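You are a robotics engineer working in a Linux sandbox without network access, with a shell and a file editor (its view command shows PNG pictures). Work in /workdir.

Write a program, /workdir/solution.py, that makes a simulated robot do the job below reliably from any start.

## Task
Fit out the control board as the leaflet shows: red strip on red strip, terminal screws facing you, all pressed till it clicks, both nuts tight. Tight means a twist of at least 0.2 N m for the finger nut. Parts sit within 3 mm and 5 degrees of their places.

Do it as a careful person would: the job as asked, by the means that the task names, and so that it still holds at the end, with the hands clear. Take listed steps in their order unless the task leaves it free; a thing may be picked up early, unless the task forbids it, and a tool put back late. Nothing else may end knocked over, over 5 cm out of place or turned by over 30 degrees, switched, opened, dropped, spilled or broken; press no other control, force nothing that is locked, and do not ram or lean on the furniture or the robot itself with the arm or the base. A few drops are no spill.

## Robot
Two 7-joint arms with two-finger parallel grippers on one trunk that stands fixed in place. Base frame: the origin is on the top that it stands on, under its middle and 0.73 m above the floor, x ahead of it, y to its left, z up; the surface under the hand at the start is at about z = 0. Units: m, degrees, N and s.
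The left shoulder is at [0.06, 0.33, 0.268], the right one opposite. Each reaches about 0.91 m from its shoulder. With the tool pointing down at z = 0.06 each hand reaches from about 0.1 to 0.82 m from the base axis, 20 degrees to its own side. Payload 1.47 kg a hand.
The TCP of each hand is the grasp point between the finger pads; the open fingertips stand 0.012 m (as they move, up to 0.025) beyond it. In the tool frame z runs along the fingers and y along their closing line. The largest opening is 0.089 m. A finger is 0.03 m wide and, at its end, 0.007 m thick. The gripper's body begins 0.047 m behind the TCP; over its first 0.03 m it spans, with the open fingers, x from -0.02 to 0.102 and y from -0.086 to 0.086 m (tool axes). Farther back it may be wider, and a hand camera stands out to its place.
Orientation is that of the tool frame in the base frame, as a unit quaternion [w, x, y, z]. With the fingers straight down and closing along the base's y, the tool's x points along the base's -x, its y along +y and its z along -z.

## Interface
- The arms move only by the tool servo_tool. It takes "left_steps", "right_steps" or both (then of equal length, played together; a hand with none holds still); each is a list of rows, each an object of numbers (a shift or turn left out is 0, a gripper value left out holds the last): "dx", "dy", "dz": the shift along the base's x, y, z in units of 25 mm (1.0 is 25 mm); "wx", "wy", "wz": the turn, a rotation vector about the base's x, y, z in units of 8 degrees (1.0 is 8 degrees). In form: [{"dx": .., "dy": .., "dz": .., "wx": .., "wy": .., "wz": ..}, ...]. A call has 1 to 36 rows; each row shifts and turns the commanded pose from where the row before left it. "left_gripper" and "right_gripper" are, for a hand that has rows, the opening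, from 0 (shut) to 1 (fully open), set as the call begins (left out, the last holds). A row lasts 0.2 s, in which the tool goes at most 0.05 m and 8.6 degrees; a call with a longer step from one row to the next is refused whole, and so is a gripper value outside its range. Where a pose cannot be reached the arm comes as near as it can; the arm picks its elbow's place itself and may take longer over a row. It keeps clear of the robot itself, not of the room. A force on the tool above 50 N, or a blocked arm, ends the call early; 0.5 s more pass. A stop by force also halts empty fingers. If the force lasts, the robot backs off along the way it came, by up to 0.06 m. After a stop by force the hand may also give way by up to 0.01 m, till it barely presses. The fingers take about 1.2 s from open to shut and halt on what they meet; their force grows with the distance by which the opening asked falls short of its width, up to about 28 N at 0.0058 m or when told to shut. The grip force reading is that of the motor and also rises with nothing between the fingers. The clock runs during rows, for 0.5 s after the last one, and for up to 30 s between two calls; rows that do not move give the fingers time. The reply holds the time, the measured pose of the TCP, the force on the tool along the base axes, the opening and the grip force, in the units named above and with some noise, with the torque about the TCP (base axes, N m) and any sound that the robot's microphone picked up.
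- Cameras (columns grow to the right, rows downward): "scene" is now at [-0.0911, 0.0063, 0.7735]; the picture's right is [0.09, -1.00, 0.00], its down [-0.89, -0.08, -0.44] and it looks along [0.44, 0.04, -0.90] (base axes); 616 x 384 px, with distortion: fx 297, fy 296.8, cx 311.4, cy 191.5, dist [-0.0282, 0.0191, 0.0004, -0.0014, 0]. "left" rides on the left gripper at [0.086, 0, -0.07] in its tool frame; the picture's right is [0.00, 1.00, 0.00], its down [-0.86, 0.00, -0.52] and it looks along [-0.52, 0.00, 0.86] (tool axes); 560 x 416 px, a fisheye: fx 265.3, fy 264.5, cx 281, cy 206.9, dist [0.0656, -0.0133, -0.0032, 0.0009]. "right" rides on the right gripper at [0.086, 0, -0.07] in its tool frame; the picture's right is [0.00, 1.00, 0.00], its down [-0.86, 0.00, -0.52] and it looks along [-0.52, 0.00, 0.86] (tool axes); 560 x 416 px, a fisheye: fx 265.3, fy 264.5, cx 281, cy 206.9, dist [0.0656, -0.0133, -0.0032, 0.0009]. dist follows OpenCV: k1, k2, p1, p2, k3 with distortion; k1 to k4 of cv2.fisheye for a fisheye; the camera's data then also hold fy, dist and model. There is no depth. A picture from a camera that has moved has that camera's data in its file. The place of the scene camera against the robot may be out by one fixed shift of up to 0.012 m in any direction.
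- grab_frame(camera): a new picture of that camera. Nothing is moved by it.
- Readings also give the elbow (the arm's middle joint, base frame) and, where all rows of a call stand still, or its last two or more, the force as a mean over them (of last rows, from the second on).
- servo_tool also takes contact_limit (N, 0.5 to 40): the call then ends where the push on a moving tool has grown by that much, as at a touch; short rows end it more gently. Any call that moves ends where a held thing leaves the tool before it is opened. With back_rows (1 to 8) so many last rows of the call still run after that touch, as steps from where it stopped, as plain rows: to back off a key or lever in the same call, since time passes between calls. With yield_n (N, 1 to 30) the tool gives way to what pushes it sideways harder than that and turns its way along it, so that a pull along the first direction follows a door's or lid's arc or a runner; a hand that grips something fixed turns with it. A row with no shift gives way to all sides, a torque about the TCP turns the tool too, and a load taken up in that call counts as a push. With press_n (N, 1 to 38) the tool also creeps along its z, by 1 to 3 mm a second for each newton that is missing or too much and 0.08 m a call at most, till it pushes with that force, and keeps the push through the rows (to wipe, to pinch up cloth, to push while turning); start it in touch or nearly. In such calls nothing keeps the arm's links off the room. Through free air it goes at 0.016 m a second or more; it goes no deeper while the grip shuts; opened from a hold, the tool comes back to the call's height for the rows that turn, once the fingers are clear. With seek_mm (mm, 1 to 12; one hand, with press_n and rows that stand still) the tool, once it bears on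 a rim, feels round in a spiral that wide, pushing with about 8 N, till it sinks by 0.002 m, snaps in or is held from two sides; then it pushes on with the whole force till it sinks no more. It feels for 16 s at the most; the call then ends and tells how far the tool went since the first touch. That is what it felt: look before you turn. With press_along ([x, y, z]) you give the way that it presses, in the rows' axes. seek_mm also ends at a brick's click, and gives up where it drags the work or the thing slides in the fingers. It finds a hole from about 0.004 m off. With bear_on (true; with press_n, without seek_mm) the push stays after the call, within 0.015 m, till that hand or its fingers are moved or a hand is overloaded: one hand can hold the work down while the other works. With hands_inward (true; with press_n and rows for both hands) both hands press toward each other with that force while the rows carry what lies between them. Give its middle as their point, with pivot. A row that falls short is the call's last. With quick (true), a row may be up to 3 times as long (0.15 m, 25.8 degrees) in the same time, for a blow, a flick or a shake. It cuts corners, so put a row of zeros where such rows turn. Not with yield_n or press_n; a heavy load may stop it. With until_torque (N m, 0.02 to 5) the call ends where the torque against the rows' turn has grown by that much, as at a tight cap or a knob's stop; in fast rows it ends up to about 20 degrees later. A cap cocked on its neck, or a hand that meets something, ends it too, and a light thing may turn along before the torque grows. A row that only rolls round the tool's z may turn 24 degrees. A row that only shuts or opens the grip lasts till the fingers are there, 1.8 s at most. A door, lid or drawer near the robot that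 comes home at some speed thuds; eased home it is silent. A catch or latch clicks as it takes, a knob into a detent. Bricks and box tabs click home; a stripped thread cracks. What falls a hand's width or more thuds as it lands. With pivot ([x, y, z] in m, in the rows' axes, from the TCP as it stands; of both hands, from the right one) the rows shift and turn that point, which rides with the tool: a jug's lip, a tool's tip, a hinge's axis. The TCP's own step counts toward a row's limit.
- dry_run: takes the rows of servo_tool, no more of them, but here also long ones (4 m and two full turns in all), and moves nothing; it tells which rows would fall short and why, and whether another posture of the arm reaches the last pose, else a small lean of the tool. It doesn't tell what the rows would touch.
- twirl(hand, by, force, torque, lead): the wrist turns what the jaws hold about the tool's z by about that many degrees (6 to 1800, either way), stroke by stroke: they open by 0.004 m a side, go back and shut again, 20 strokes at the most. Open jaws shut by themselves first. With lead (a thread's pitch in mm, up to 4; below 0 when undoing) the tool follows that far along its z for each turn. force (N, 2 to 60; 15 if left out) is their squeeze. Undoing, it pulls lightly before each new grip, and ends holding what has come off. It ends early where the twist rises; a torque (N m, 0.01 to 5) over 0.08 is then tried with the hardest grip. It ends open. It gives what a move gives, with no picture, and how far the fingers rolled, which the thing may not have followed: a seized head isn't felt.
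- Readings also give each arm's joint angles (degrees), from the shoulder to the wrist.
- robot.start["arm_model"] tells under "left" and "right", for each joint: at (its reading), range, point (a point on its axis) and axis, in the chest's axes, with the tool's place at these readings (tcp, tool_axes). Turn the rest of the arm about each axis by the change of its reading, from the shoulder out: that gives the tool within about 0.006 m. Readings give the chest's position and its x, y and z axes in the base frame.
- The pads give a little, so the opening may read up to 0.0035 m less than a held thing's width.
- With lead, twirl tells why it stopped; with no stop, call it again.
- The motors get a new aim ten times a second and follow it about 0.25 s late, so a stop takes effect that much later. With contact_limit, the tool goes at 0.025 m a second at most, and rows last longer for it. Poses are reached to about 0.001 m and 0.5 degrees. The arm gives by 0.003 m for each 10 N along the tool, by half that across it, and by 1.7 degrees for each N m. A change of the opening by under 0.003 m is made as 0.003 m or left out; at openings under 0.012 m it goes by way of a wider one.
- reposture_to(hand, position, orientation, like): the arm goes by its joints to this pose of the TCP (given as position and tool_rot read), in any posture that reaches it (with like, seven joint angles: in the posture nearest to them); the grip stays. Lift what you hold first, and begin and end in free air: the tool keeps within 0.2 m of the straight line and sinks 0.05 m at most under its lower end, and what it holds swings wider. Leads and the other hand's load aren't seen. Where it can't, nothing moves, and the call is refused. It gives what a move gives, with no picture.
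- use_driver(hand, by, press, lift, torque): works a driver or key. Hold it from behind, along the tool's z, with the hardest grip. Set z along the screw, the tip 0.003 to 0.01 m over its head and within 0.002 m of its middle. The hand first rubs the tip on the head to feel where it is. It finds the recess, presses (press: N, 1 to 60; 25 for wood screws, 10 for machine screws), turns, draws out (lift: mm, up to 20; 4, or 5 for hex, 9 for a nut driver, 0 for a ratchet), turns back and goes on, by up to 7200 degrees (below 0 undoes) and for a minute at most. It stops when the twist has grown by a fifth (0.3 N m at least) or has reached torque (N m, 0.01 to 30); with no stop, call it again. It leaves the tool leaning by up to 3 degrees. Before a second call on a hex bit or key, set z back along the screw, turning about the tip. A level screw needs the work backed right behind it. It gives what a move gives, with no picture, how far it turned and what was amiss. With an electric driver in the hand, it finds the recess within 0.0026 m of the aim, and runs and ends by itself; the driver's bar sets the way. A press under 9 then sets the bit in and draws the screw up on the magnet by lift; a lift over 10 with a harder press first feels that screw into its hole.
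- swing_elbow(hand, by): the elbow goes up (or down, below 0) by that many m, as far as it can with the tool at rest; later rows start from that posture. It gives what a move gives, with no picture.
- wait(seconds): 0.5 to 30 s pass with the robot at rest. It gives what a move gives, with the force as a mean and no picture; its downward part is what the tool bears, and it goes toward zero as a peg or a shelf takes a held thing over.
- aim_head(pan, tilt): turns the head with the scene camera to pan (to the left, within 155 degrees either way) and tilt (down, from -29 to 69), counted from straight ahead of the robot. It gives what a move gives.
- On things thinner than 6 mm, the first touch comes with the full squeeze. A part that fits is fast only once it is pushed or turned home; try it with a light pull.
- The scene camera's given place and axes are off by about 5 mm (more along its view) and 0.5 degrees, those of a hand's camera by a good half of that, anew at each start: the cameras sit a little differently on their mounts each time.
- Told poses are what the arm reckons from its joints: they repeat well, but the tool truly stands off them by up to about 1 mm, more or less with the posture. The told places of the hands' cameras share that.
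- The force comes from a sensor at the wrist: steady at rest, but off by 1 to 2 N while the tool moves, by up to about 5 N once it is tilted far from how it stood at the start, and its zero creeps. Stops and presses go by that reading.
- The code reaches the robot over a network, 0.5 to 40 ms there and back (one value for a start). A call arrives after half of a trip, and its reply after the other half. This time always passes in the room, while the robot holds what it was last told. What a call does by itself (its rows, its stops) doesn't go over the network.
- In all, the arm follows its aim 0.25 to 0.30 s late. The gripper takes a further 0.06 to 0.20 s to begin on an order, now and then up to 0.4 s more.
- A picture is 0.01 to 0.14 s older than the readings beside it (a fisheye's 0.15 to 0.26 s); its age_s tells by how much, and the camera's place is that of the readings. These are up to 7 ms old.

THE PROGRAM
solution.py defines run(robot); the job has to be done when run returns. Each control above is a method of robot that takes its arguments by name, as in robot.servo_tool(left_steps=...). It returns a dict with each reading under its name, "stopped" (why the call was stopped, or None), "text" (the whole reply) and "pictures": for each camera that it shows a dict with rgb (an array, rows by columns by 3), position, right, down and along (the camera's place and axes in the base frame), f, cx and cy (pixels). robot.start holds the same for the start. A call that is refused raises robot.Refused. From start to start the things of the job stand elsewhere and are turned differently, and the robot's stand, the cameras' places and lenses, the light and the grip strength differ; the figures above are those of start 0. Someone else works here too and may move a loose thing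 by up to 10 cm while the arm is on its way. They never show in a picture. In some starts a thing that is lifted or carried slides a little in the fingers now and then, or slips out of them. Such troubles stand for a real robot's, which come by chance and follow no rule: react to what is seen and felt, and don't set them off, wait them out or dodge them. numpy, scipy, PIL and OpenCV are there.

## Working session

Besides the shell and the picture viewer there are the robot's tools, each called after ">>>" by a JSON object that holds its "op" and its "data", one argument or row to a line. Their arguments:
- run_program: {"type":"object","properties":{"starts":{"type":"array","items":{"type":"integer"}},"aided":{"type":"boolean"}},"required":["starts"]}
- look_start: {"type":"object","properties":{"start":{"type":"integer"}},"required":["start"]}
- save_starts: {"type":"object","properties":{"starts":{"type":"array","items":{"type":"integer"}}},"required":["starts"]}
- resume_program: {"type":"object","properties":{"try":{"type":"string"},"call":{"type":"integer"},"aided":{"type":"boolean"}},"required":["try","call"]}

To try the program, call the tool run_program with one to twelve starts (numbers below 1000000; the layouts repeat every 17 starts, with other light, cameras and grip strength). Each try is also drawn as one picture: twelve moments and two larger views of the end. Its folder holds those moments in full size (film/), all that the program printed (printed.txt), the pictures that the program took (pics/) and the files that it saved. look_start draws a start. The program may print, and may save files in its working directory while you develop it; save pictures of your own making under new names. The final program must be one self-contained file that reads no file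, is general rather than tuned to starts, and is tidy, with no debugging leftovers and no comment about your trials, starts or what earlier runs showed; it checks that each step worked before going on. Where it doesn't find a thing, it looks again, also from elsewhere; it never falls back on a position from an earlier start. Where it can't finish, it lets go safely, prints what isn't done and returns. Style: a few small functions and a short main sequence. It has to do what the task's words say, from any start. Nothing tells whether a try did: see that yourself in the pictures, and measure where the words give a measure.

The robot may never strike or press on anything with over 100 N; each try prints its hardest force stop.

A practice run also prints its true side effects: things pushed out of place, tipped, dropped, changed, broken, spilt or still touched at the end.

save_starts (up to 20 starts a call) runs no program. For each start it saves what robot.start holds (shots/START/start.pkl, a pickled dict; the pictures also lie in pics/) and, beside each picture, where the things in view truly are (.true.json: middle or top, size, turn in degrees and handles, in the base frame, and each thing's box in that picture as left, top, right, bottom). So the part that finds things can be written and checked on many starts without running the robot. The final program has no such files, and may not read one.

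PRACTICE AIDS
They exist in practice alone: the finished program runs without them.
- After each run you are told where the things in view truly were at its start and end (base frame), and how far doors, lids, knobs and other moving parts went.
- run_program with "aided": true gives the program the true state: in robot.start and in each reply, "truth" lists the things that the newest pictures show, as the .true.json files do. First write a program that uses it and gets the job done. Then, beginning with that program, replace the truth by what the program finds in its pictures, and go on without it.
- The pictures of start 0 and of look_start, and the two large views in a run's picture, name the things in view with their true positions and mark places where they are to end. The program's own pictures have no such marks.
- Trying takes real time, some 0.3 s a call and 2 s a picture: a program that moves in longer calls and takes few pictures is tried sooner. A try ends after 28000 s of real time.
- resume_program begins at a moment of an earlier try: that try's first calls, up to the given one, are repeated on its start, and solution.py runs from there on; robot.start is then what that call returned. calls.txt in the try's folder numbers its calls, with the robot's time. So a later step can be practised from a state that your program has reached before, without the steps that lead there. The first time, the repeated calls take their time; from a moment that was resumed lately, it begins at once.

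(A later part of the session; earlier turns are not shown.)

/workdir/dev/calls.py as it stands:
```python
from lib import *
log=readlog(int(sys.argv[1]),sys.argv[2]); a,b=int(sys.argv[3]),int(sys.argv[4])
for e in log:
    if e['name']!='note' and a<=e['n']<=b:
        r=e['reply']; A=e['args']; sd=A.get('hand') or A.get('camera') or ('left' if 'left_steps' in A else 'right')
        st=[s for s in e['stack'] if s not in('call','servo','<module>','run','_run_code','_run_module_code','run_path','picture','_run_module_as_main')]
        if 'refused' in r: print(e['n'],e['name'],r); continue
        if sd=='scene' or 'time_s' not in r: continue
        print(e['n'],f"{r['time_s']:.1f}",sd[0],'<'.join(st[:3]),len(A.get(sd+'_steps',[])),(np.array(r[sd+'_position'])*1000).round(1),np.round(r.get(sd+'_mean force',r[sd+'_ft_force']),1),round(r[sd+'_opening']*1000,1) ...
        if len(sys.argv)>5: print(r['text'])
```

View /workdir/v/post.png

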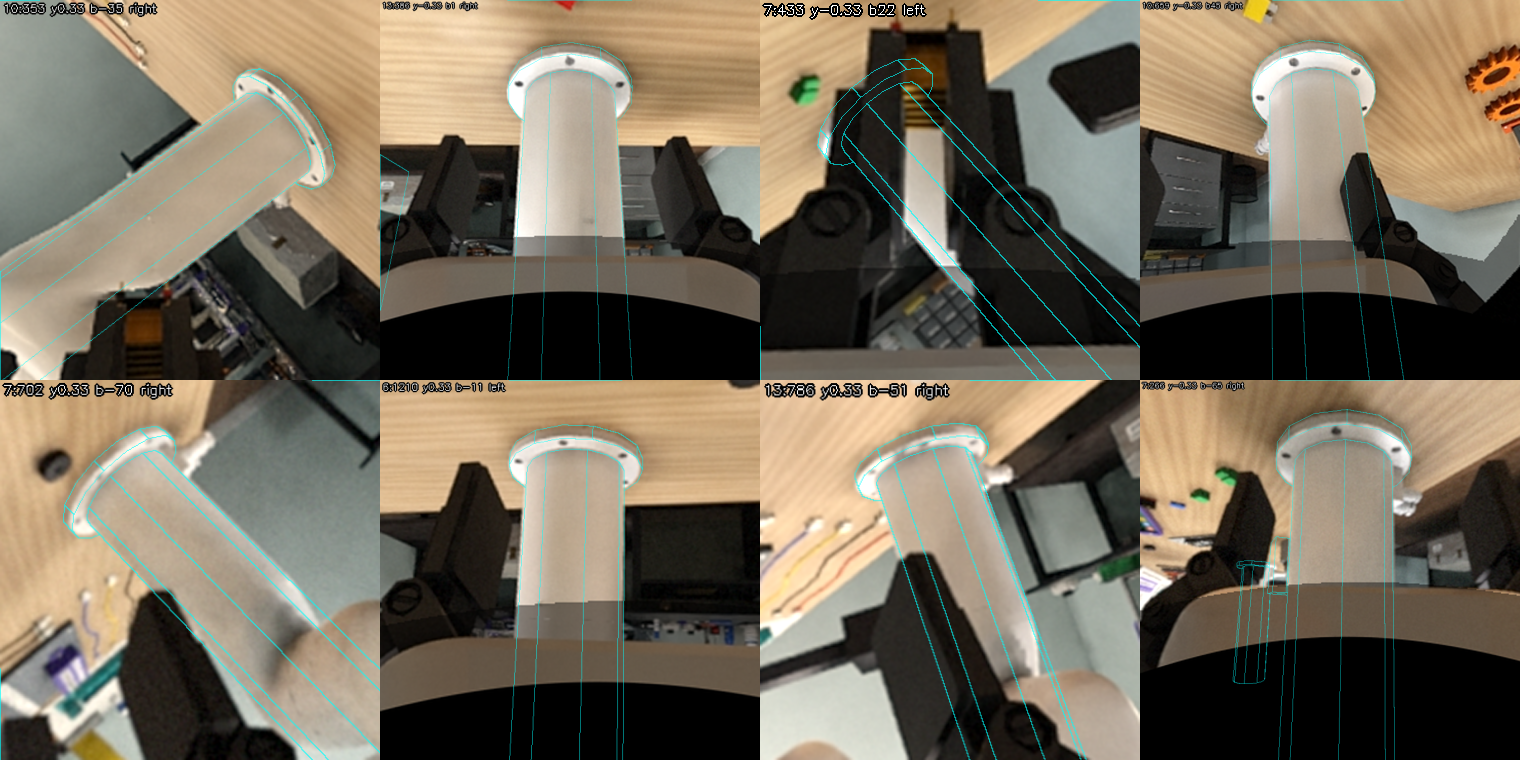

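View /workdir/runs/020_start9/film.png

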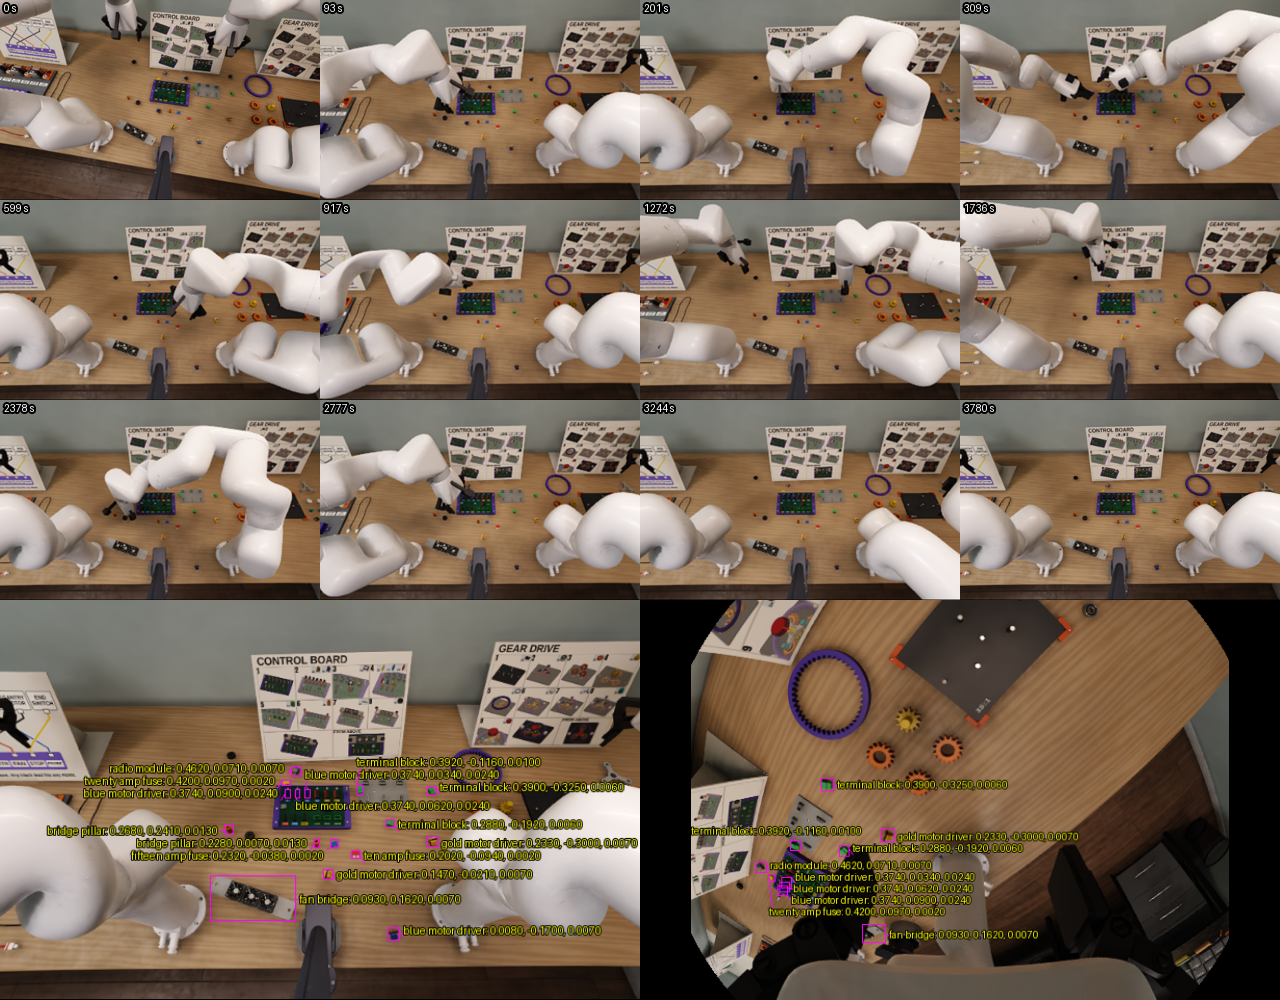

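```bash
cd /workdir/dev; export OMP_NUM_THREADS=1 OPENBLAS_NUM_THREADS=1; sec(){ sed -n "/^\[s$3\]/,/^\[[sE]/p" ../runs/$1_start$2/detail.txt | cut -c1-125; }; sec 020 12 3; python3 calls.py 20 12 305 318 | cut -c1-120; sec 020 13 12; sec 020 14 12;  sec 020 6 2
```

```text
[s3] call 257 t=428 real=737 cpu=77
   take 266 blue driver [409. -94.   7.] right move pitch -22
   take 284 blue driver [355. 136.   8.] right pass pitch 0
   gauge 294 right [-0.5  0.1 -0.4  0.7  1.2  0.2]
   gauge 301 left [-0.3 -0.   0.3  0.   0.2 -0. ]
   track 307 [-0.3  0.2 -0. ] match 0.78
   enter 307 left ok pecks 1 [-0.6 -0.4  3.9] tool[-0.7  0.4] F[-2.  1.  5.] o10.0
   finish 310 FAIL calls 2 [-0.6 -0.5  3.9] tool[-0.6  0.5] F[ 0. -0.  1.] o10.0
blue driver: the blue driver does not click home
   take 353 blue driver [ 324. -144.   23.] left move pitch 0
blue driver: the left hand fell short: stopped in row 3 (left hand): the force on the tool passed its limit at 50 N (the read
   take 373 blue driver [357. 134.  11.] right move pitch 12
   take 387 blue driver [280. 255.  12.] right fit pitch 0
   track 394 [-0.9 -0.4 -0.2] match 0.78
   enter 394 right ok pecks 2 [-0.7  0.1  2.4] tool[-0.7 -0.2] F[ 1. -0. -0.] o10.0
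   finish 400 ok calls 3 [-0.2  0.1 -0.4] tool[-0.2 -0.1] F[3. 2. 1.] o10.0
[s4] call 405 t=693 real=1108 cpu=123
305 517.2 l swing_to<travel<line_up 0 [ 324.6 -142.9  222.2] [ 0.3 -0.2  0.7] 10.0  
306 519.2 l move<glide<travel 7 [ 325.1 -142.1  102.9] [ 0.3 -0.   0. ] 10.0  
307 519.2 l look<track_board<g 0 [ 325.1 -142.1  102.9] [ 0.3 -0.   0. ] 10.0  
308 522.5 l move<feel_to<enter 10 [ 325.  -142.5   60.9] [0.3 0.1 0.4] 10.0  
309 523.4 l move<glide<enter 2 [ 324.6 -142.6   59.8] [0.  0.  2.1] 10.0  
310 525.4 l move<enter<g 7 [ 324.2 -143.3   54.4] [-1.4  0.6  4.7] 10.0  
311 527.1 l press<press_home<g 6 [ 324.  -143.3   54.4] [-1.1  1.2  8.7] 10.0  
312 528.8 l press<press_home<g 6 [ 324.  -143.3   54.4] [ 0.9 -1.6  1.8] 10.0  
313 530.4 l move<retreating<__exit__ 15 [ 324.4 -143.1   75.8] [-0.1  0.2  0.3] 0.0 stopped in row 6 (left hand): the he
314 532.0 r empty_hands<persist<g 0 [ 270.2 -579.7  330.3] [ 1.   0.3 -0.5] 88.8  
315 534.9 l swing_to<travel<survey 0 [300.1  99.3 250.4] [ 0.2 -0.1  0.5] 0.0  
316 536.0 l move<glide<travel 3 [300.1  99.4 250.3] [ 0.2 -0.   0.5] 0.0  
317 536.0 l look<survey<find 0 [300.1  99.4 250.3] [ 0.2 -0.   0.5] 0.0  
318 538.3 l swing_to<travel<survey 0 [329.6 399.8 249.7] [0.4 0.1 0.8] 0.0  
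[s12] call 834 t=1413 real=2166 cpu=229
   take 841 terminal block [ 499. -398.    7.] right move pitch 0
   take 856 terminal block [280.  30.   6.] right pass pitch 0
   gauge 869 right [ 3.7  0.2 -0.5  1.  -6.2 -0.3]
terminal block: too little of the terminal block stands out of the fingers
   take 884 terminal block [326. 105.   6.] right pass pitch 0
   gauge 895 right [ 1.2  0.1 -0.5 -0.1 -3.8  0.1]
   gauge 902 left [ 0.3 -0.  -0.2 -0.  -0.3 -0. ]
   track 908 [-1.  -1.   0.3] match 0.75
   enter 908 left FAIL pecks 20 [-1.2  1.4  9.1] tool[-1.4  1.2] F[0. 0. 1.] o6.7
terminal block: the terminal block does not go into its place
   take 980 terminal block [279.  31.  10.] left pass pitch 0
   gauge 991 left [ 0.8 -0.3 -0.9 -0.6  2.9  0.6]
   gauge 998 right [ 0.4  0.  -0.9  0.  -0.1  0. ]
   track 1001 [ 1.   1.  -0.1] match 0.78
   enter 1001 right ok pecks 1 [0.5 1.1 3.5] tool[ 0.5 -1.1] F[-0.  6.  1.] o15.1
   finish 1004 ok calls 2 [0.6 0.7 0.6] tool[ 0.6 -0.7] F[ 0.  1. -0.] o15.1
[s13] call 1008 t=1705 real=2631 cpu=269
[s12] call 838 t=1413 real=2189 cpu=234
   take 848 terminal block [ 463. -204.    6.] left move pitch -22
   take 865 terminal block [ 281. -149.    6.] left pass pitch -12
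   gauge 878 left [-0.4  0.1  1.2 -0.6 -2.6 -1. ]
   gauge 885 right [-0.3 -0.  -0.9 -0.   0.3 -0. ]
   track 888 [-0.1  0.2 -0.1] match 0.73
   enter 888 right FAIL pecks 20 [-1.9  0.4  9.3] tool[ 0.3 -1.9] F[-0. -0.  0.] o6.8
terminal block: the terminal block does not go into its place
   take 961 terminal block [ 281. -209.   10.] right pass pitch -22
   gauge 992 right [-0.6 -0.2 -0.3 -0.7  1.2  0.1]
   gauge 999 left [-0.1  0.  -1.3  0.   1.6 -0. ]
   track 1003 [ 0.5  0.8 -0.1] match 0.74
   enter 1003 left ok pecks 1 [ 1.  -0.1  3.3] tool[0.9 0.1] F[-0. -1. -1.] o15.1
   finish 1006 ok calls 2 [ 1.  -0.2  0.3] tool[0.9 0.2] F[ 0. -1.  3.] o15.1
[s13] call 1011 t=1664 real=2597 cpu=258
[s2] call 156 t=272 real=454 cpu=50
   take 165 blue driver [ 290. -127.    8.] left pass pitch 0
blue driver: the right hand finds no clear way
   take 184 blue driver [370. 179.   7.] left pass pitch 0
   gauge 196 left [-1.  -0.2  2.6  0.  -1.7 -0.3]
   gauge 203 right [-0.1 -0.   0.1  0.   0.1  0. ]
   track 210 [ 0.1 -0.1  0.1] match 0.78
   enter 210 right FAIL pecks 0 [-0.4 -0.3 31.9] tool[ 0.6 -0.2] F[-0.  0. -0.] o0.0
blue driver: something is in the way of the blue driver
   take 251 blue driver [373.  33.  22.] right fit pitch 0
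   track 257 [-0.   0.2 -0.1] match 0.76
   enter 257 right ok pecks 1 [ 0.4 -0.8  2.8] tool[0.4 0.9] F[-0.  0.  1.] o10.1
   finish 260 FAIL calls 5 [-2.  -0.2 -0.3] tool[-2.   0.2] F[2. 2. 1.] o10.1
blue driver: the blue driver does not click home
   take 319 blue driver [165. -25.   7.] right pass pitch -22
   gauge 329 right [-0.1  0.1  0.1  1.1 -0.6 -0.6]
   gauge 336 left [-0.   0.  -0.1  0.   0.1 -0. ]
   track 343 [-0.7 -0.2 -0.2] match 0.77
   enter 343 left ok pecks 1 [-0.4 -0.2  2.7] tool[-0.4  0.2] F[ 0. -0.  1.] o10.1
   finish 346 ok calls 3 [-0.4 -0.2 -0. ] tool[-0.4  0.2] F[ 2. -2.  2.] o10.1
[s3] call 351 t=604 real=930 cpu=99
```

```bash
cd /workdir/dev; ls; wc -l src/*; cat src/a_geom.py src/b_models.py
```

```text
base.py
base2.py
board.json
boardposes.pkl
cal0.pkl
cal0left.pkl
cal0right.pkl
calls.py
cam.py
corr.pkl
corr0.npy
corr0left.npy
corr0right.npy
e1.py
e2.py
e3.py
e4.py
ed.py
f_board.py
f_board2.py
f_cal.py
f_parts.py
gs.py
h.py
hook.py
kin.py
lib.py
mk.sh
mv.py
old
refusals.py
selfc.py
sheet.py
short.py
slides.py
src
stops.py
t1.py
t2.py
t3.py
t_a.py
t_b.py
t_ba.py
t_c.py
t_d.py
t_e.py
t_f.py
t_fing.py
t_g.py
t_h.py
t_ho.py
t_i.py
t_j.py
t_k.py
t_kin.py
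t_l.py
t_m.py
t_m2.py
t_n.py
t_nut.py
t_o.py
t_p.py
t_q.py
t_r.py
t_s.py
t_top.py
tr.sh
why.py
x1.py
x2.py
x3.py
x4.py
x5.py
x6.py
x7.py
  130 src/a_geom.py
  193 src/b_models.py
  261 src/c_view.py
  375 src/d_arm.py
  189 src/e_bench.py
  116 src/f_find.py
  141 src/g_plan.py
  203 src/h_handle.py
  151 src/i_fit.py
   54 src/j_main.py
 1813 total
import contextlib
import functools
import itertools
import math
import re
from dataclasses import dataclass

import cv2
import numpy as np
from scipy.spatial.transform import Rotation

MM = 0.001
X, Y, Z = np.eye(3)
inv, norm = np.linalg.inv, np.linalg.norm


# ---------------------------------------------------------------- poses (4 x 4 matrices)

def pose(axes=np.eye(3), place=(0, 0, 0)):
    matrix = np.eye(4)
    matrix[:3, :3], matrix[:3, 3] = axes, place
    return matrix


def shift(x=0.0, y=0.0, z=0.0):
    return pose(place=(x, y, z))


def turn(axis, degrees):
    return pose(cv2.Rodrigues(math.radians(degrees) * axis)[0])


def nudge(six):
    """Pose from a shift (mm) and a rotation vector (degrees)."""
    return pose(cv2.Rodrigues(np.radians(six[3:]).astype(float))[0], np.asarray(six[:3]) * MM)


def offset(start, end):
    """Shift (mm) and rotation vector (degrees) from one pose to another, in the first one's axes."""
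    step = inv(start) @ end
    return np.r_[step[:3, 3] / MM, np.degrees(Rotation.from_matrix(step[:3, :3]).as_rotvec())]


def is_near(one, other, tolerance):
    """Whether two poses differ by less than so many millimetres and degrees."""
    return norm(offset(one, other).reshape(2, 3), axis=1).max() < tolerance


def carry(matrix, points):
    return np.asarray(points) @ matrix[:3, :3].T + matrix[:3, 3]


def about(point, motion):
    """The same motion, with its turn made round a point."""
    return shift(*point) @ motion @ shift(*-np.asarray(point))


def unit(vector):
    return vector / norm(vector, axis=-1, keepdims=True)


def bearing(vector):
    return math.degrees(math.atan2(vector[1], vector[0]))


def wrap(degrees):
    return (degrees + 180) % 360 - 180


def pointing_down(place, camera_side, pitch=0):
    """Tool pose with the fingers down and the camera toward a bearing; a pitch raises the camera."""
    return shift(*place) @ turn(Z, camera_side + 180) @ turn(Y, 180 + pitch)


# ---------------------------------------------------------------- solid models (sizes in mm)

@dataclass
class Solid:
    """A convex body: its corners, and its faces as rows of outward normal and minus distance."""
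    material: str
    corners: np.ndarray
    planes: np.ndarray

    def moved(self, matrix):
        return Solid(self.material, carry(matrix, self.corners), self.planes @ inv(matrix))

    def points(self, spacing):
        """A grid of points over the faces of the solid's bounding box."""
        axes = [np.linspace(low, high, 2 + int((high - low) / spacing))
                for low, high in zip(self.corners.min(0), self.corners.max(0))]
        grid = np.stack(np.meshgrid(*axes), -1).reshape(-1, 3)
        return grid[((grid == grid.min(0)) | (grid == grid.max(0))).any(1)]


def prism(material, outline, low, high):
    outline = np.asarray(outline, float) * MM
    normals = unit(np.cross(np.c_[np.roll(outline, -1, 0) - outline, 0 * outline[:, 0]], Z))
    sides = np.c_[normals, -(normals[:, :2] * outline).sum(1)]
    corners = np.array([[x, y, z * MM] for z in (low, high) for x, y in outline])
    return Solid(material, corners, np.vstack([sides, [0, 0, 1, -high * MM], [0, 0, -1, low * MM]]))


def box(material, length, width, low, high, x=0, y=0):
    outline = np.array([[-1, -1], [1, -1], [1, 1], [-1, 1]]) * [length / 2, width / 2]
    return prism(material, outline + [x, y], low, high)


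def rod(material, diameter, low, high, x=0, y=0, sides=16):
    angles = np.arange(sides) * 2 * np.pi / sides
    return prism(material, np.c_[np.cos(angles), np.sin(angles)] * diameter / 2 + [x, y], low, high)


def walls(material, length, width, wall, low, high, x=0, y=0):
    """The four walls round a rectangular pocket, by their outer size."""
    return ([box(material, length, wall, low, high, x, y + side * (width - wall) / 2) for side in (-1, 1)]
            + [box(material, wall, width, low, high, x + side * (length - wall) / 2, y) for side in (-1, 1)])


class Shape:
    """Solids in one frame. Faces of one material that look the same way share a tint."""

    def __init__(self, solids):
        self.solids = solids
        self.corners = np.vstack([solid.corners for solid in solids])
        self.middle = (self.corners.min(0) + self.corners.max(0)) / 2
        self.radius = norm(self.corners - self.middle, axis=1).max()
        index = {}
        self.tints = [np.array([index.setdefault((solid.material, *np.round(plane[:3] * 0.9)), len(index))
                                for plane in solid.planes]) for solid in solids]
        self.materials = [key[0] for key in index]


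# ---------------------------------------------------------------- the kit
# A part's frame lies in the middle of its foot, with the axes that it has when fitted. The board's
# frame lies under its middle, x away from the robot and y to the left.

PCB_TOP, SOCKET_TOP, RAIL_TOP, STUD_TOP = 10.4, 18.4, 14.4, 52.6
DRIVER_SOCKETS = [(34, y) for y in (70, 42, 14, -14, -42, -70)]
RADIO_SOCKET = (-6, -42)
FUSE_SOCKETS = [(-36, y) for y in (72, 46, 20)]
TERMINAL_SOCKETS = [(-40, y) for y in (-14, -42, -70)]
STUDS = [(34, 96), (34, -96)]


def board_shape():
    def header(x, y, row):
        return (walls('red', 21.8, 4.4, 1.25, PCB_TOP, SOCKET_TOP, x, y + row)
                + walls('black', 21.8, 4.4, 1.25, PCB_TOP, SOCKET_TOP, x, y - row)
                + [box('black', 21.8, 2 * row - 4.4, PCB_TOP, SOCKET_TOP, x, y)])

    solids = [box('purple', 138, 211.5, 0, 6.8), box('pcb', 127, 178, 6.8, PCB_TOP),
              box('metal', 12, 14, PCB_TOP, 15.9, -2.2, 79), *header(*RADIO_SOCKET, 8.89)]
    for side, stud in zip((1, -1), STUDS):
        solids += [box('purple', 132, 17, 6.8, RAIL_TOP, 0, side * 97.5), box('purple', 2.5, 178, 6.8, 12.5, side * 64.7),
                   rod('metal', 5.4, RAIL_TOP, STUD_TOP, *stud, sides=8)]
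    for (x, y), label in zip(DRIVER_SOCKETS, ['blue'] * 4 + ['gold'] * 2):
        solids += [*header(x, y, 6.35), rod('white', 6.7, 16.3, 16.6, 53.9, y, sides=8),
                   box(label, 6.5, 16, PCB_TOP, PCB_TOP + 0.1, 17.3, y)]
    for (x, y), label in zip(FUSE_SOCKETS, ('red', 'blue', 'yellow')):
        solids += [*walls('black', 21, 7.6, 2.2, PCB_TOP, 18.9, x, y),
                   box(label, 8.6, 18.2, PCB_TOP, PCB_TOP + 0.1, -53.9, y)]
    for x, y in TERMINAL_SOCKETS:
        solids += walls('green', 11, 18, 1.6, PCB_TOP, SOCKET_TOP, x, y)
    return Shape(solids)


def tray_shape():
    """The grey plate with empty pockets that lies beside the board."""
    return Shape([box('grey', 89, 145, 0, 4)] + [wall for y in (-50, 0, 50) for wall in (
        walls('grey', 21, 7.6, 2.2, 4, 12, -25, y) + walls('grey', 11, 18, 1.6, 4, 12, 28, y))])


def module_solids(row, material):
    solids = [box(material, 20.2, 2 * row - 2.4, 8.2, 10.3)]
    for side, strip in ((1, 'red'), (-1, 'black')):
        solids += [box(strip, 20.2, 2.4, 6.1, 10.3, 0, side * row)]
        solids += [box('pin', 0.7, 0.7, 0, 10.6, 2.54 * x, side * row) for x in np.arange(-3.5, 4)]
    return solids


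def driver_shape(colour):
    fins = [box(colour, 1.25, 10.1, 12.4, 23, 2.57 * x) for x in np.arange(-2.5, 3)]
    return Shape(module_solids(6.35, 'black') + [box(colour, 14.1, 10.1, 10.3, 12.4)] + fins)


def radio_shape():
    return Shape(module_solids(8.89, 'blue') + [box('metal', 13.3, 12.9, 10.3, 13.6, -2.2)])


def fuse_shape(colour):
    return Shape([box(colour, 18.3, 4, 6.5, 17), box(colour, 19, 5.1, 17, 18.9)]
                 + [box('metal', 5, 0.7, 0, 6.5, x) for x in (-4.6, 4.6)])


def terminal_shape():
    screws = [rod('metal', 4.6, 0, 6.3, -15.3, y, sides=8).moved(turn(Y, 90) @ turn(X, 180)) for y in (-3.9, 3.9)]
    holes = [box('black', 4.4, 4.4, 20.6, 20.7, -0.4, y) for y in (-3.9, 3.9)]
    return Shape([box('green', 12.3, 15, 7.9, 20.6), box('green', 6.7, 14.1, 0, 7.9)] + screws + holes)


def pillar_shape():
    return Shape([rod('orange', 14, 0, 26), rod('hole', 6.9, -0.05, 26.05)])


def nut_shape():
    return Shape([rod('black', 25.7, 5, 13.2), rod('black', 14, 0, 5), rod('hole', 6.4, -0.05, 13.25)])


def bridge_shape():
    corner = np.array([[22, 100.7], [20.4, 104.4], [16.7, 106]])
    outline = np.vstack([corner, corner[::-1] * [-1, 1], -corner, corner[::-1] * [1, -1]])
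    return Shape([prism('grey', outline, 0, 3.8)] + [rod('hole', 7.3, 3.8, 3.9, 0, y) for _, y in STUDS]
                 + [solid for y in (-41, 0, 41)
                    for solid in (box('black', 40.2, 40.2, 3.8, 13.1, 0, y), rod('white', 12.3, 13.1, 13.5, 0, y))])


@dataclass(eq=False)
class Kind:
    name: str
    shape: Shape
    colour: str   # the material by which it is spotted
    rests: list   # the turns from upright in which it lies still, the commonest first
    twins: list   # the turns round its z that leave it as it was
    holds: list   # how it may be held to be fitted: the axis along which the fingers close, the fingertips' height

    def resting(self, rest, yaw=0):
        """Its pose when it lies on z = 0 with its middle over the origin."""
        turned = turn(Z, yaw) @ rest
        return shift(*-carry(turned, self.shape.middle)[:2], -carry(turned, self.shape.corners)[:, 2].min()) @ turned

    def points(self):
        return np.vstack([solid.points(max(MM, self.shape.radius / 35)) for solid in self.shape.solids])

    def grips(self):
        """Its poses in the tool frame, with the widths there, in which it can be fitted."""
        grips = []
        for (axis, height), side in itertools.product(self.holds, (1, -1)):
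            held = self.points[self.points[:, 2] > height * MM] @ axis
            place = axis * (held.max() + held.min()) / 2 + Z * (height * MM + fingertip(np.ptp(held)))
            grips.append((inv(pose(np.c_[side * np.cross(Z, axis), side * axis, -Z], place)), np.ptp(held)))
        return grips


UPRIGHT, OVERTURNED, HALF_TURN = pose(), turn(X, 180), turn(Z, 180)
ROUND = [turn(Z, angle) for angle in range(0, 360, 30)]
BOARD, TRAY = board_shape(), tray_shape()
BLUE_DRIVER, GOLD_DRIVER = (
    Kind(f'{colour} driver', driver_shape(colour), colour,
         [turn(X, 102), turn(X, -102), UPRIGHT, OVERTURNED, turn(Y, 103), turn(Y, -103)], [UPRIGHT], [(Y, 13)])
    for colour in ('blue', 'gold'))
RADIO = Kind('radio module', radio_shape(), 'blue',
             [UPRIGHT, OVERTURNED, turn(X, 80), turn(X, -80), turn(Y, 80), turn(Y, -80)], [UPRIGHT],
             [(X, 7), (Y, 7), (X, 11), (Y, 11)])
FUSES = [Kind(f'{amps} A fuse', fuse_shape(colour), colour, [turn(X, 88), turn(Y, 88), OVERTURNED],
              [UPRIGHT, HALF_TURN], [(Y, 13)]) for amps, colour in ((10, 'red'), (15, 'blue'), (20, 'yellow'))]
TERMINAL = Kind('terminal block', terminal_shape(), 'green',
                [turn(Y, -90), turn(Y, 90), turn(X, 90), turn(X, -90), UPRIGHT, OVERTURNED], [UPRIGHT],
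                [(X, 14), (Y, 14)])
PILLAR = Kind('pillar', pillar_shape(), 'orange', [UPRIGHT, turn(X, 90)], ROUND, [(X, 14)])
BRIDGE = Kind('fan bridge', bridge_shape(), 'grey', [UPRIGHT], [UPRIGHT, HALF_TURN], [(X, 1)])
NUT = Kind('finger nut', nut_shape(), 'black', [UPRIGHT, OVERTURNED, turn(X, 90), turn(X, 40)], ROUND,
           [(X, 4), (X, 9.5)])
KINDS = [BLUE_DRIVER, GOLD_DRIVER, RADIO, *FUSES, TERMINAL, PILLAR, BRIDGE, NUT]


@dataclass(eq=False)
class Part:
    kind: Kind
    pose: np.ndarray

    @property
    def middle(self):
        return carry(self.pose, self.kind.shape.middle)

    @property
    def item(self):
        return self.kind.shape, self.pose


# ---------------------------------------------------------------- the gripper (tool frame)

FULL_OPENING = 0.0888
CAMERA_MOUNT = shift(0.086, 0, -0.07) @ turn(Y, -31.15) @ turn(Z, 90)
PALM = [box('white', 50, 130, -70, -47), box('white', 76, 130, -140, -70), box('black', 65, 50, -110, -47, 72),
        box('black', 40, 50, -130, -72, -50), box('white', 90, 90, -300, -140)]


def fingertip(opening):
    """How far the fingertips stand beyond the TCP; they swing forward as they shut."""
    return math.sqrt(0.055 ** 2 - (opening / 2 - 0.00894) ** 2) - 0.03004


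@functools.lru_cache(maxsize=64)
def finger_shape(opening):
    end, gap = fingertip(opening) / MM, opening / MM / 2
    return Shape([box('black', width, outer - inner, end - back, end - front, 0, side * (gap + (inner + outer) / 2))
                  for side in (-1, 1) for width, inner, outer, front, back in (
                      (30, 0, 6.6, 0, 36), (15, 2, 12.6, 11, 42), (24, 4, 21, 37, 60), (22, 15, 45, 48, 65))])


@functools.lru_cache(maxsize=64)
def finger_points(opening):
    return np.vstack([solid.points(2.5 * MM) for solid in finger_shape(opening).solids])


def hands_clash(one, one_opening, other, other_opening):
    """Whether two grippers at these poses would touch."""
    for (tool, opening), (facing, width) in itertools.permutations([(one, one_opening), (other, other_opening)]):
        fingers, palm = (carry(inv(tool) @ facing, points) for points in (finger_points(width), PALM_POINTS))
        for solids, points, margin in ((finger_shape(opening).solids, fingers, 0.3 * MM),
                                       (PALM, np.vstack([fingers, palm]), 6 * MM)):
            if any(((points @ solid.planes[:, :3].T + solid.planes[:, 3]).max(1) < margin).any() for solid in solids):
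                return True
    return False


PALM_POINTS = np.vstack([solid.points(15 * MM) for solid in PALM])
ROBOT_BASE = Shape([rod('grey', 104, 0, 112), box('black', 136, 60, 0, 112)]
                   + [box('black', 130, 44, 0, 280 + 175 * step, -40 - 22 * step) for step in range(4)]
                   + [rod('white', diameter, 0, height, 60, y) for y in (-330, 330)
                      for diameter, height in ((128, 12), (94, 360))])
```

```bash
cd /workdir/dev; cat src/c_view.py
```

```text
# ---------------------------------------------------------------- colours

WOOD = np.array([190.0, 150.0, 105.0])
PALETTE = {  # in a picture balanced on the wood: colour, least and most light, gloss, spread of the hue
    'wood': (WOOD, 0.3, 1.3, 0.25, 0.036),
    'blue': ((35, 80, 180), 0.15, 1.25, 0.6, 0.075),
    'gold': ((200, 135, 20), 0.2, 1.6, 0.25, 0.07),
    'yellow': ((235, 195, 25), 0.3, 1.3, 0.4, 0.06),
    'orange': ((215, 100, 20), 0.25, 1.25, 0.4, 0.06),
    'red': ((200, 35, 30), 0.12, 1.3, 0.7, 0.07),
    'green': ((62, 165, 78), 0.12, 1.3, 0.4, 0.085),
    'pcb': ((30, 80, 48), 0.3, 1.3, 0.9, 0.07),
    'purple': ((100, 65, 160), 0.25, 1.3, 0.6, 0.07),
    'black': ((45, 43, 41), 0.05, 1.9, 0, 0.07),
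    'hole': ((24, 12, 8), 0.05, 2.5, 0, 0.2),
    'pin': ((170, 135, 55), 0.2, 1.8, 0.2, 0.09),
    'grey': ((188, 177, 162), 0.45, 1.2, 0, 0.04),
    'white': ((225, 215, 200), 0.65, 1.25, 0, 0.05),
    'metal': ((160, 153, 143), 0.3, 1.7, 0, 0.06),
}


@functools.lru_cache(maxsize=None)
def colour_table(material):
    """For every colour, in steps of four, how unlike the material it is (0 to 1)."""
    colour, least, most, gloss, spread = PALETTE[material]

    def features(rgb):
        level = rgb.max(0) + 25
        return np.float32([(rgb[0] - rgb[1]) / level / spread, (rgb[1] - rgb[2]) / level / spread / 1.2,
                           np.log(level) / 0.2])

    colours = features(np.indices((64, 64, 64)).reshape(3, -1) * 4.0 + 2)
    apart = np.full(64 ** 3, np.inf, np.float32)
    for light, sheen in itertools.product(np.linspace(least ** 0.5, most ** 0.5, 8) ** 2, np.linspace(0, 1, 6)):
        pale = sheen * gloss * min(light, 1.1)
        shade = np.minimum(light * (np.array(colour) * (1 - pale) + max(*colour, 200) * pale), 255)
        apart = np.minimum(apart, ((colours - features(shade[:, None])) ** 2).sum(0) + 2 * sheen ** 2)
    return apart / (apart + 6)


def balance(rgb):
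    """Channel gains that give the wood in a picture its usual colour."""
    pixels = rgb[::3, ::3].reshape(-1, 3).astype(float) + 1
    tone = np.log(pixels[:, :2] / pixels[:, 1:])
    usual = np.log(WOOD[:2] / WOOD[1:])
    for spread in (0.2, 0.12, 0.08):
        wooden = (norm(tone - usual, axis=1) < spread) & (pixels[:, 0] > 70)
        if wooden.sum() < 200:
            return np.ones(3)
        usual = np.median(tone[wooden], 0)
    return WOOD / np.median(pixels[wooden], 0)


# ---------------------------------------------------------------- pictures and model fitting

PALM_ROW, LENS_CIRCLE, LENS_BLUR, EDGE_NOISE = 358, 290, 0.75, 12.0


class View:
    """A picture with its camera (x to the right, y down, z ahead) and the hand that carries it."""

    def __init__(self, picture, camera, tool=None, opening=0.0):
        self.rgb = (picture['rgb'] * balance(picture['rgb'])).astype(np.float32)
        self.camera, self.tool, self.opening = camera, tool, opening
        self.focal = np.array([picture['f'], picture['fy']])
        self.centre = np.array([picture['cx'], picture['cy']])
        self.fisheye, self.dist = picture['model'] == 'fisheye', picture['dist']
        self.framed, fingers = np.zeros((2, *self.rgb.shape[:2]), np.uint8)
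        self.framed[2:PALM_ROW if self.fisheye else -2, 2:-2] = 1
        if self.fisheye:
            self.framed &= norm(np.dstack(np.indices(fingers.shape)[::-1]) - self.centre, axis=-1) < LENS_CIRCLE
            for solid in finger_shape(round(opening, 4)).solids:
                outline = self.pixels(carry(tool, solid.points(10 * MM)))
                cv2.fillConvexPoly(fingers, cv2.convexHull(np.int32(outline + 0.5)), 1)
        self.clear = self.framed & ~grow(fingers, 7 if self.fisheye else 0)

    def pixels(self, points):
        x, y, z = np.moveaxis(carry(inv(self.camera), points), -1, 0)
        aside = np.hypot(x, y) + 1e-9
        ray = np.arctan2(aside, z) if self.fisheye else np.minimum(aside / np.maximum(z, 1e-6), 1.5)
        bent = ray * np.polyval([*self.dist[:4 if self.fisheye else 2][::-1], 1], ray * ray)
        return np.stack([x, y], -1) * (bent / aside)[..., None] * self.focal + self.centre

    def sample(self, points, past_fingers=True):
        """The colours at a grid of points, and where the picture holds them."""
        pixels = self.pixels(points).astype(np.float32)
        held = cv2.remap(self.clear if past_fingers else self.framed, pixels, None, cv2.INTER_NEAREST)
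        return cv2.remap(self.rgb, pixels, None, cv2.INTER_CUBIC), held > 0


class Patch:
    """An undistorted square cut from a view round a point, seen square on to an axis or to the line of sight."""

    def __init__(self, view, point, radius, axis=None, pitch=0.0, past_fingers=True):
        self.view, self.point = view, np.asarray(point, float)
        sight = self.point - view.camera[:3, 3]
        ahead = unit(sight) if axis is None else axis * np.sign(axis @ sight)
        right = unit(np.cross(np.cross(ahead, view.camera[:3, 0]), ahead))
        self.camera = pose(np.c_[right, np.cross(ahead, right), ahead], view.camera[:3, 3])
        self.size = int(2 * radius / max(pitch, norm(sight) / view.focal[0]))
        self.pitch = 2 * radius / self.size
        self.rgb, self.usable = view.sample(self.points(), past_fingers)
        self.shades = np.clip(self.rgb / 4, 0, 63).astype(np.int32) @ np.int32([64 * 64, 64, 1])

    def ticks(self, fine=1):
        """The slopes of the rays through the columns and through the rows."""
        steps = ((np.arange(self.size * fine) + 0.5) / fine - self.size / 2) * self.pitch
        x, y, z = carry(inv(self.camera), self.point)
        return np.float32((x + steps) / z), np.float32((y + steps) / z)

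    def points(self):
        rays = np.dstack([*np.meshgrid(*self.ticks()), np.ones((self.size, self.size))])
        return carry(self.camera, rays * carry(inv(self.camera), self.point)[2])

    def unlike(self, material):
        return colour_table(material)[self.shades]

    def unexplained(self, items):
        """How unlike each pixel is to the (shape, pose) pairs on the bare table."""
        return np.min([self.unlike(name) + ~grow(cover > 0, 2) * np.float32(0.2 if name == 'wood' else 1)
                       for name, cover in self.materials(items).items()], 0)

    def materials(self, items, fine=1):
        """For each material that (shape, pose) pairs would show, the share of each pixel that it covers."""
        names = np.array(['wood'] + [name for shape, _ in items for name in shape.materials])
        tints = self.render(items, fine)[0]
        return {name: cv2.resize(np.float32(names == name)[tints], (self.size,) * 2, interpolation=cv2.INTER_AREA)
                for name in set(names)}

    def render(self, items, fine=1):
        """The tint (0 for none) and the inverse depth that (shape, pose) pairs give each pixel."""
        columns, rows = self.ticks(fine)
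        tints, nearness = np.zeros((len(rows),) * 2, np.int32), np.zeros((len(rows),) * 2, np.float32)
        first = 1
        for shape, placed in items:
            ahead = inv(self.camera) @ placed
            back = inv(ahead)
            for solid, tint in zip(shape.solids, shape.tints):
                corners = carry(ahead, solid.corners)
                flat = corners[:, :2] / np.maximum(corners[:, 2:], 1e-4)
                (x0, y0), (x1, y1) = flat.min(0), flat.max(0)
                (left, right), (top, bottom) = columns.searchsorted((x0, x1)), rows.searchsorted((y0, y1))
                if left == right or top == bottom:
                    continue
                planes = solid.planes @ back
                front = planes[:, 3] > 0
                a, b, c = (planes[:, :3] / -(planes[:, 3:] + 1e-12)).T.astype(np.float32)[..., None, None]
                meet = (a * columns[left:right] + c) + b * rows[top:bottom, None]
                entries, window = meet[front], np.s_[top:bottom, left:right]
                entry = entries.min(0, initial=1e6)
                seen = (entry >= meet[~front].max(0)) & (entry > nearness[window]) & front.any()
                if seen.any():
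                    nearness[window][seen] = entry[seen]
                    tints[window][seen] = first + tint[front][entries[:, seen].argmin(0)]
            first += len(shape.materials)
        return tints, nearness


def blur(image, sigma):
    return cv2.GaussianBlur(image, (0, 0), sigma).reshape(image.shape)


def grow(mask, pixels):
    return cv2.dilate(mask.astype(np.uint8), np.ones((2 * pixels + 1,) * 2, np.uint8)) > 0


def compare(patch, scenes, sigma):
    """Least-squares terms for the edges of the first scene; each further scene is one step of a variable."""
    fine, size = (1 if sigma > 2 else 2 if patch.size > 130 else 3), patch.size

    def band(image, extra):
        soft = blur(image.astype(np.float32) * patch.usable[..., None], math.hypot(sigma, extra))
        return (soft - blur(soft, 2 + 2 * sigma)).reshape(size * size, -1)

    tints = [patch.render(scene, fine)[0] for scene in scenes]
    used, index = np.unique(tints[0], return_inverse=True)
    cell = np.arange(size * fine) // fine
    cover = np.bincount(((cell[:, None] * size + cell) * len(used) + index).ravel(), minlength=size * size * len(used))
    basis, seen = band(cover.reshape(size, size, -1) / fine ** 2, LENS_BLUR), band(patch.rgb, 0)
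    clear = np.float32(~grow(~patch.usable, 2)).ravel()
    weight = clear
    for _ in range(2):
        solve = np.linalg.solve(basis.T @ (basis * weight[:, None]) + 0.01 * np.eye(len(used)), basis.T * weight)
        colours = solve @ seen
        error = seen - basis @ colours
        misfit = (error ** 2).sum(1) / EDGE_NOISE ** 2
        weight = clear / (1 + misfit)
    palette = np.tile(np.median(colours, 0), (max(t.max() for t in tints) + 1, 1)).astype(np.float32)
    palette[used] = colours
    drawn = [band(cv2.resize(palette[t], (size, size), interpolation=cv2.INTER_AREA), LENS_BLUR) for t in tints]
    slopes = np.array([image - drawn[0] for image in drawn[1:]]).reshape(-1, size * size, 3)
    slopes = (slopes - basis @ (solve @ slopes)).reshape(-1, size * size * 3)
    weighted = slopes * np.repeat(weight, 3) / (EDGE_NOISE * 4 * sigma) ** 2
    gain = (clear * (np.log1p((seen ** 2).sum(1) / EDGE_NOISE ** 2) - np.log1p(misfit))).sum()
    return weighted @ slopes.T, weighted @ error.ravel(), gain


def fit(patches, scene, steps, leeway, sigmas):
    """Variables, starting from zero, at which scene(variables, view) matches the edges in the patches."""
    steps, values = np.asarray(steps, float), np.zeros(len(steps))
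    for sigma in sigmas:
        for _ in range(5):
            steps = -steps
            moves = np.diag(steps * sigma)
            terms = [compare(patch, [scene(values + move, patch.view) for move in (0 * steps, *moves)], sigma)
                     for patch in patches]
            curvature, slope, gain = (sum(term) for term in zip(*terms))
            prior = moves / leeway
            update = 1.3 * np.linalg.solve(curvature + prior @ prior, slope - prior @ (values / leeway))
            values = values + moves @ update
            if np.abs(update).max() < 0.4:
                break
    return values, gain


def refine(patches, items, pivot, leeway, sigmas=(2.1, 1.2, 0.7), fixed=()):
    """The motion that brings (shape, pose) pairs onto their edges; leeway (mm, degrees) is in the pivot's frame."""
    free = np.flatnonzero(leeway)
    step = min(patch.pitch for patch in patches) / MM * 0.7
    steps = np.repeat([step, math.degrees(step * MM / min(items[0][0].radius, patches[0].size * step * MM))], 3)

    def motion(values):
        return pivot @ nudge(np.bincount(free, values, 6)) @ inv(pivot)

    values, gain = fit(patches, lambda values, view: [(shape, motion(values) @ at) for shape, at in items] + list(fixed),
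                       steps[free], np.array(leeway, float)[free], sigmas)
    return motion(values), gain


def search(patch, shape, poses, background=(), slide=0.0):
    """Slides each pose over the patch by colour. Gives (score, match, pose), the best first: the score is the area
    (mm2) that the shape explains better than the background, the match how well it and its surroundings look."""
    plain, room = patch.unexplained(background), patch.size // 4
    costs = {name: patch.unlike(name) for name in set(shape.materials)}
    merits = {name: plain - cost for name, cost in costs.items()}
    costs['rim'] = 2 * np.maximum(plain - 0.4, 0)
    merits['rim'] = -costs['rim'] / 2
    costs, merits = ({name: np.pad(np.float32(image * patch.usable), room) for name, image in images.items()}
                     for images in (costs, merits))
    usable, found = np.pad(patch.usable, room), []
    for placed in poses:
        covers = patch.materials([(shape, placed)], 2)
        body = covers.pop('wood') < 1
        if not body.any():
            found.append((0, 0, placed))
            continue
        covers['rim'] = np.float32(grow(body, 1 + round(3 * MM / patch.pitch)) & ~grow(body, 1))
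        left, top, width, height = cv2.boundingRect(np.uint8(covers['rim'] + body))
        covers = {name: cover[top:top + height, left:left + width] for name, cover in covers.items() if cover.any()}
        scores = sum(cv2.matchTemplate(merits[name], cover, cv2.TM_CCORR) for name, cover in covers.items())
        moves = (np.indices(scores.shape)[::-1].transpose(1, 2, 0) - [left + room, top + room]) * patch.pitch
        row, column = np.unravel_index(np.argmax(scores - 1e9 * (norm(moves, axis=-1) > slide + 1e-6)), scores.shape)
        window = np.s_[row:row + height, column:column + width]
        area = sum((cover * usable[window]).sum() for name, cover in covers.items() if name != 'rim')
        wrong = sum((cover * costs[name][window]).sum() for name, cover in covers.items())
        found.append((scores[row, column] * (patch.pitch / MM) ** 2, (area - wrong) / (area + 1),
                      shift(*patch.camera[:3, :2] @ moves[row, column]) @ placed))
    return sorted(found, key=lambda entry: -entry[0])
```

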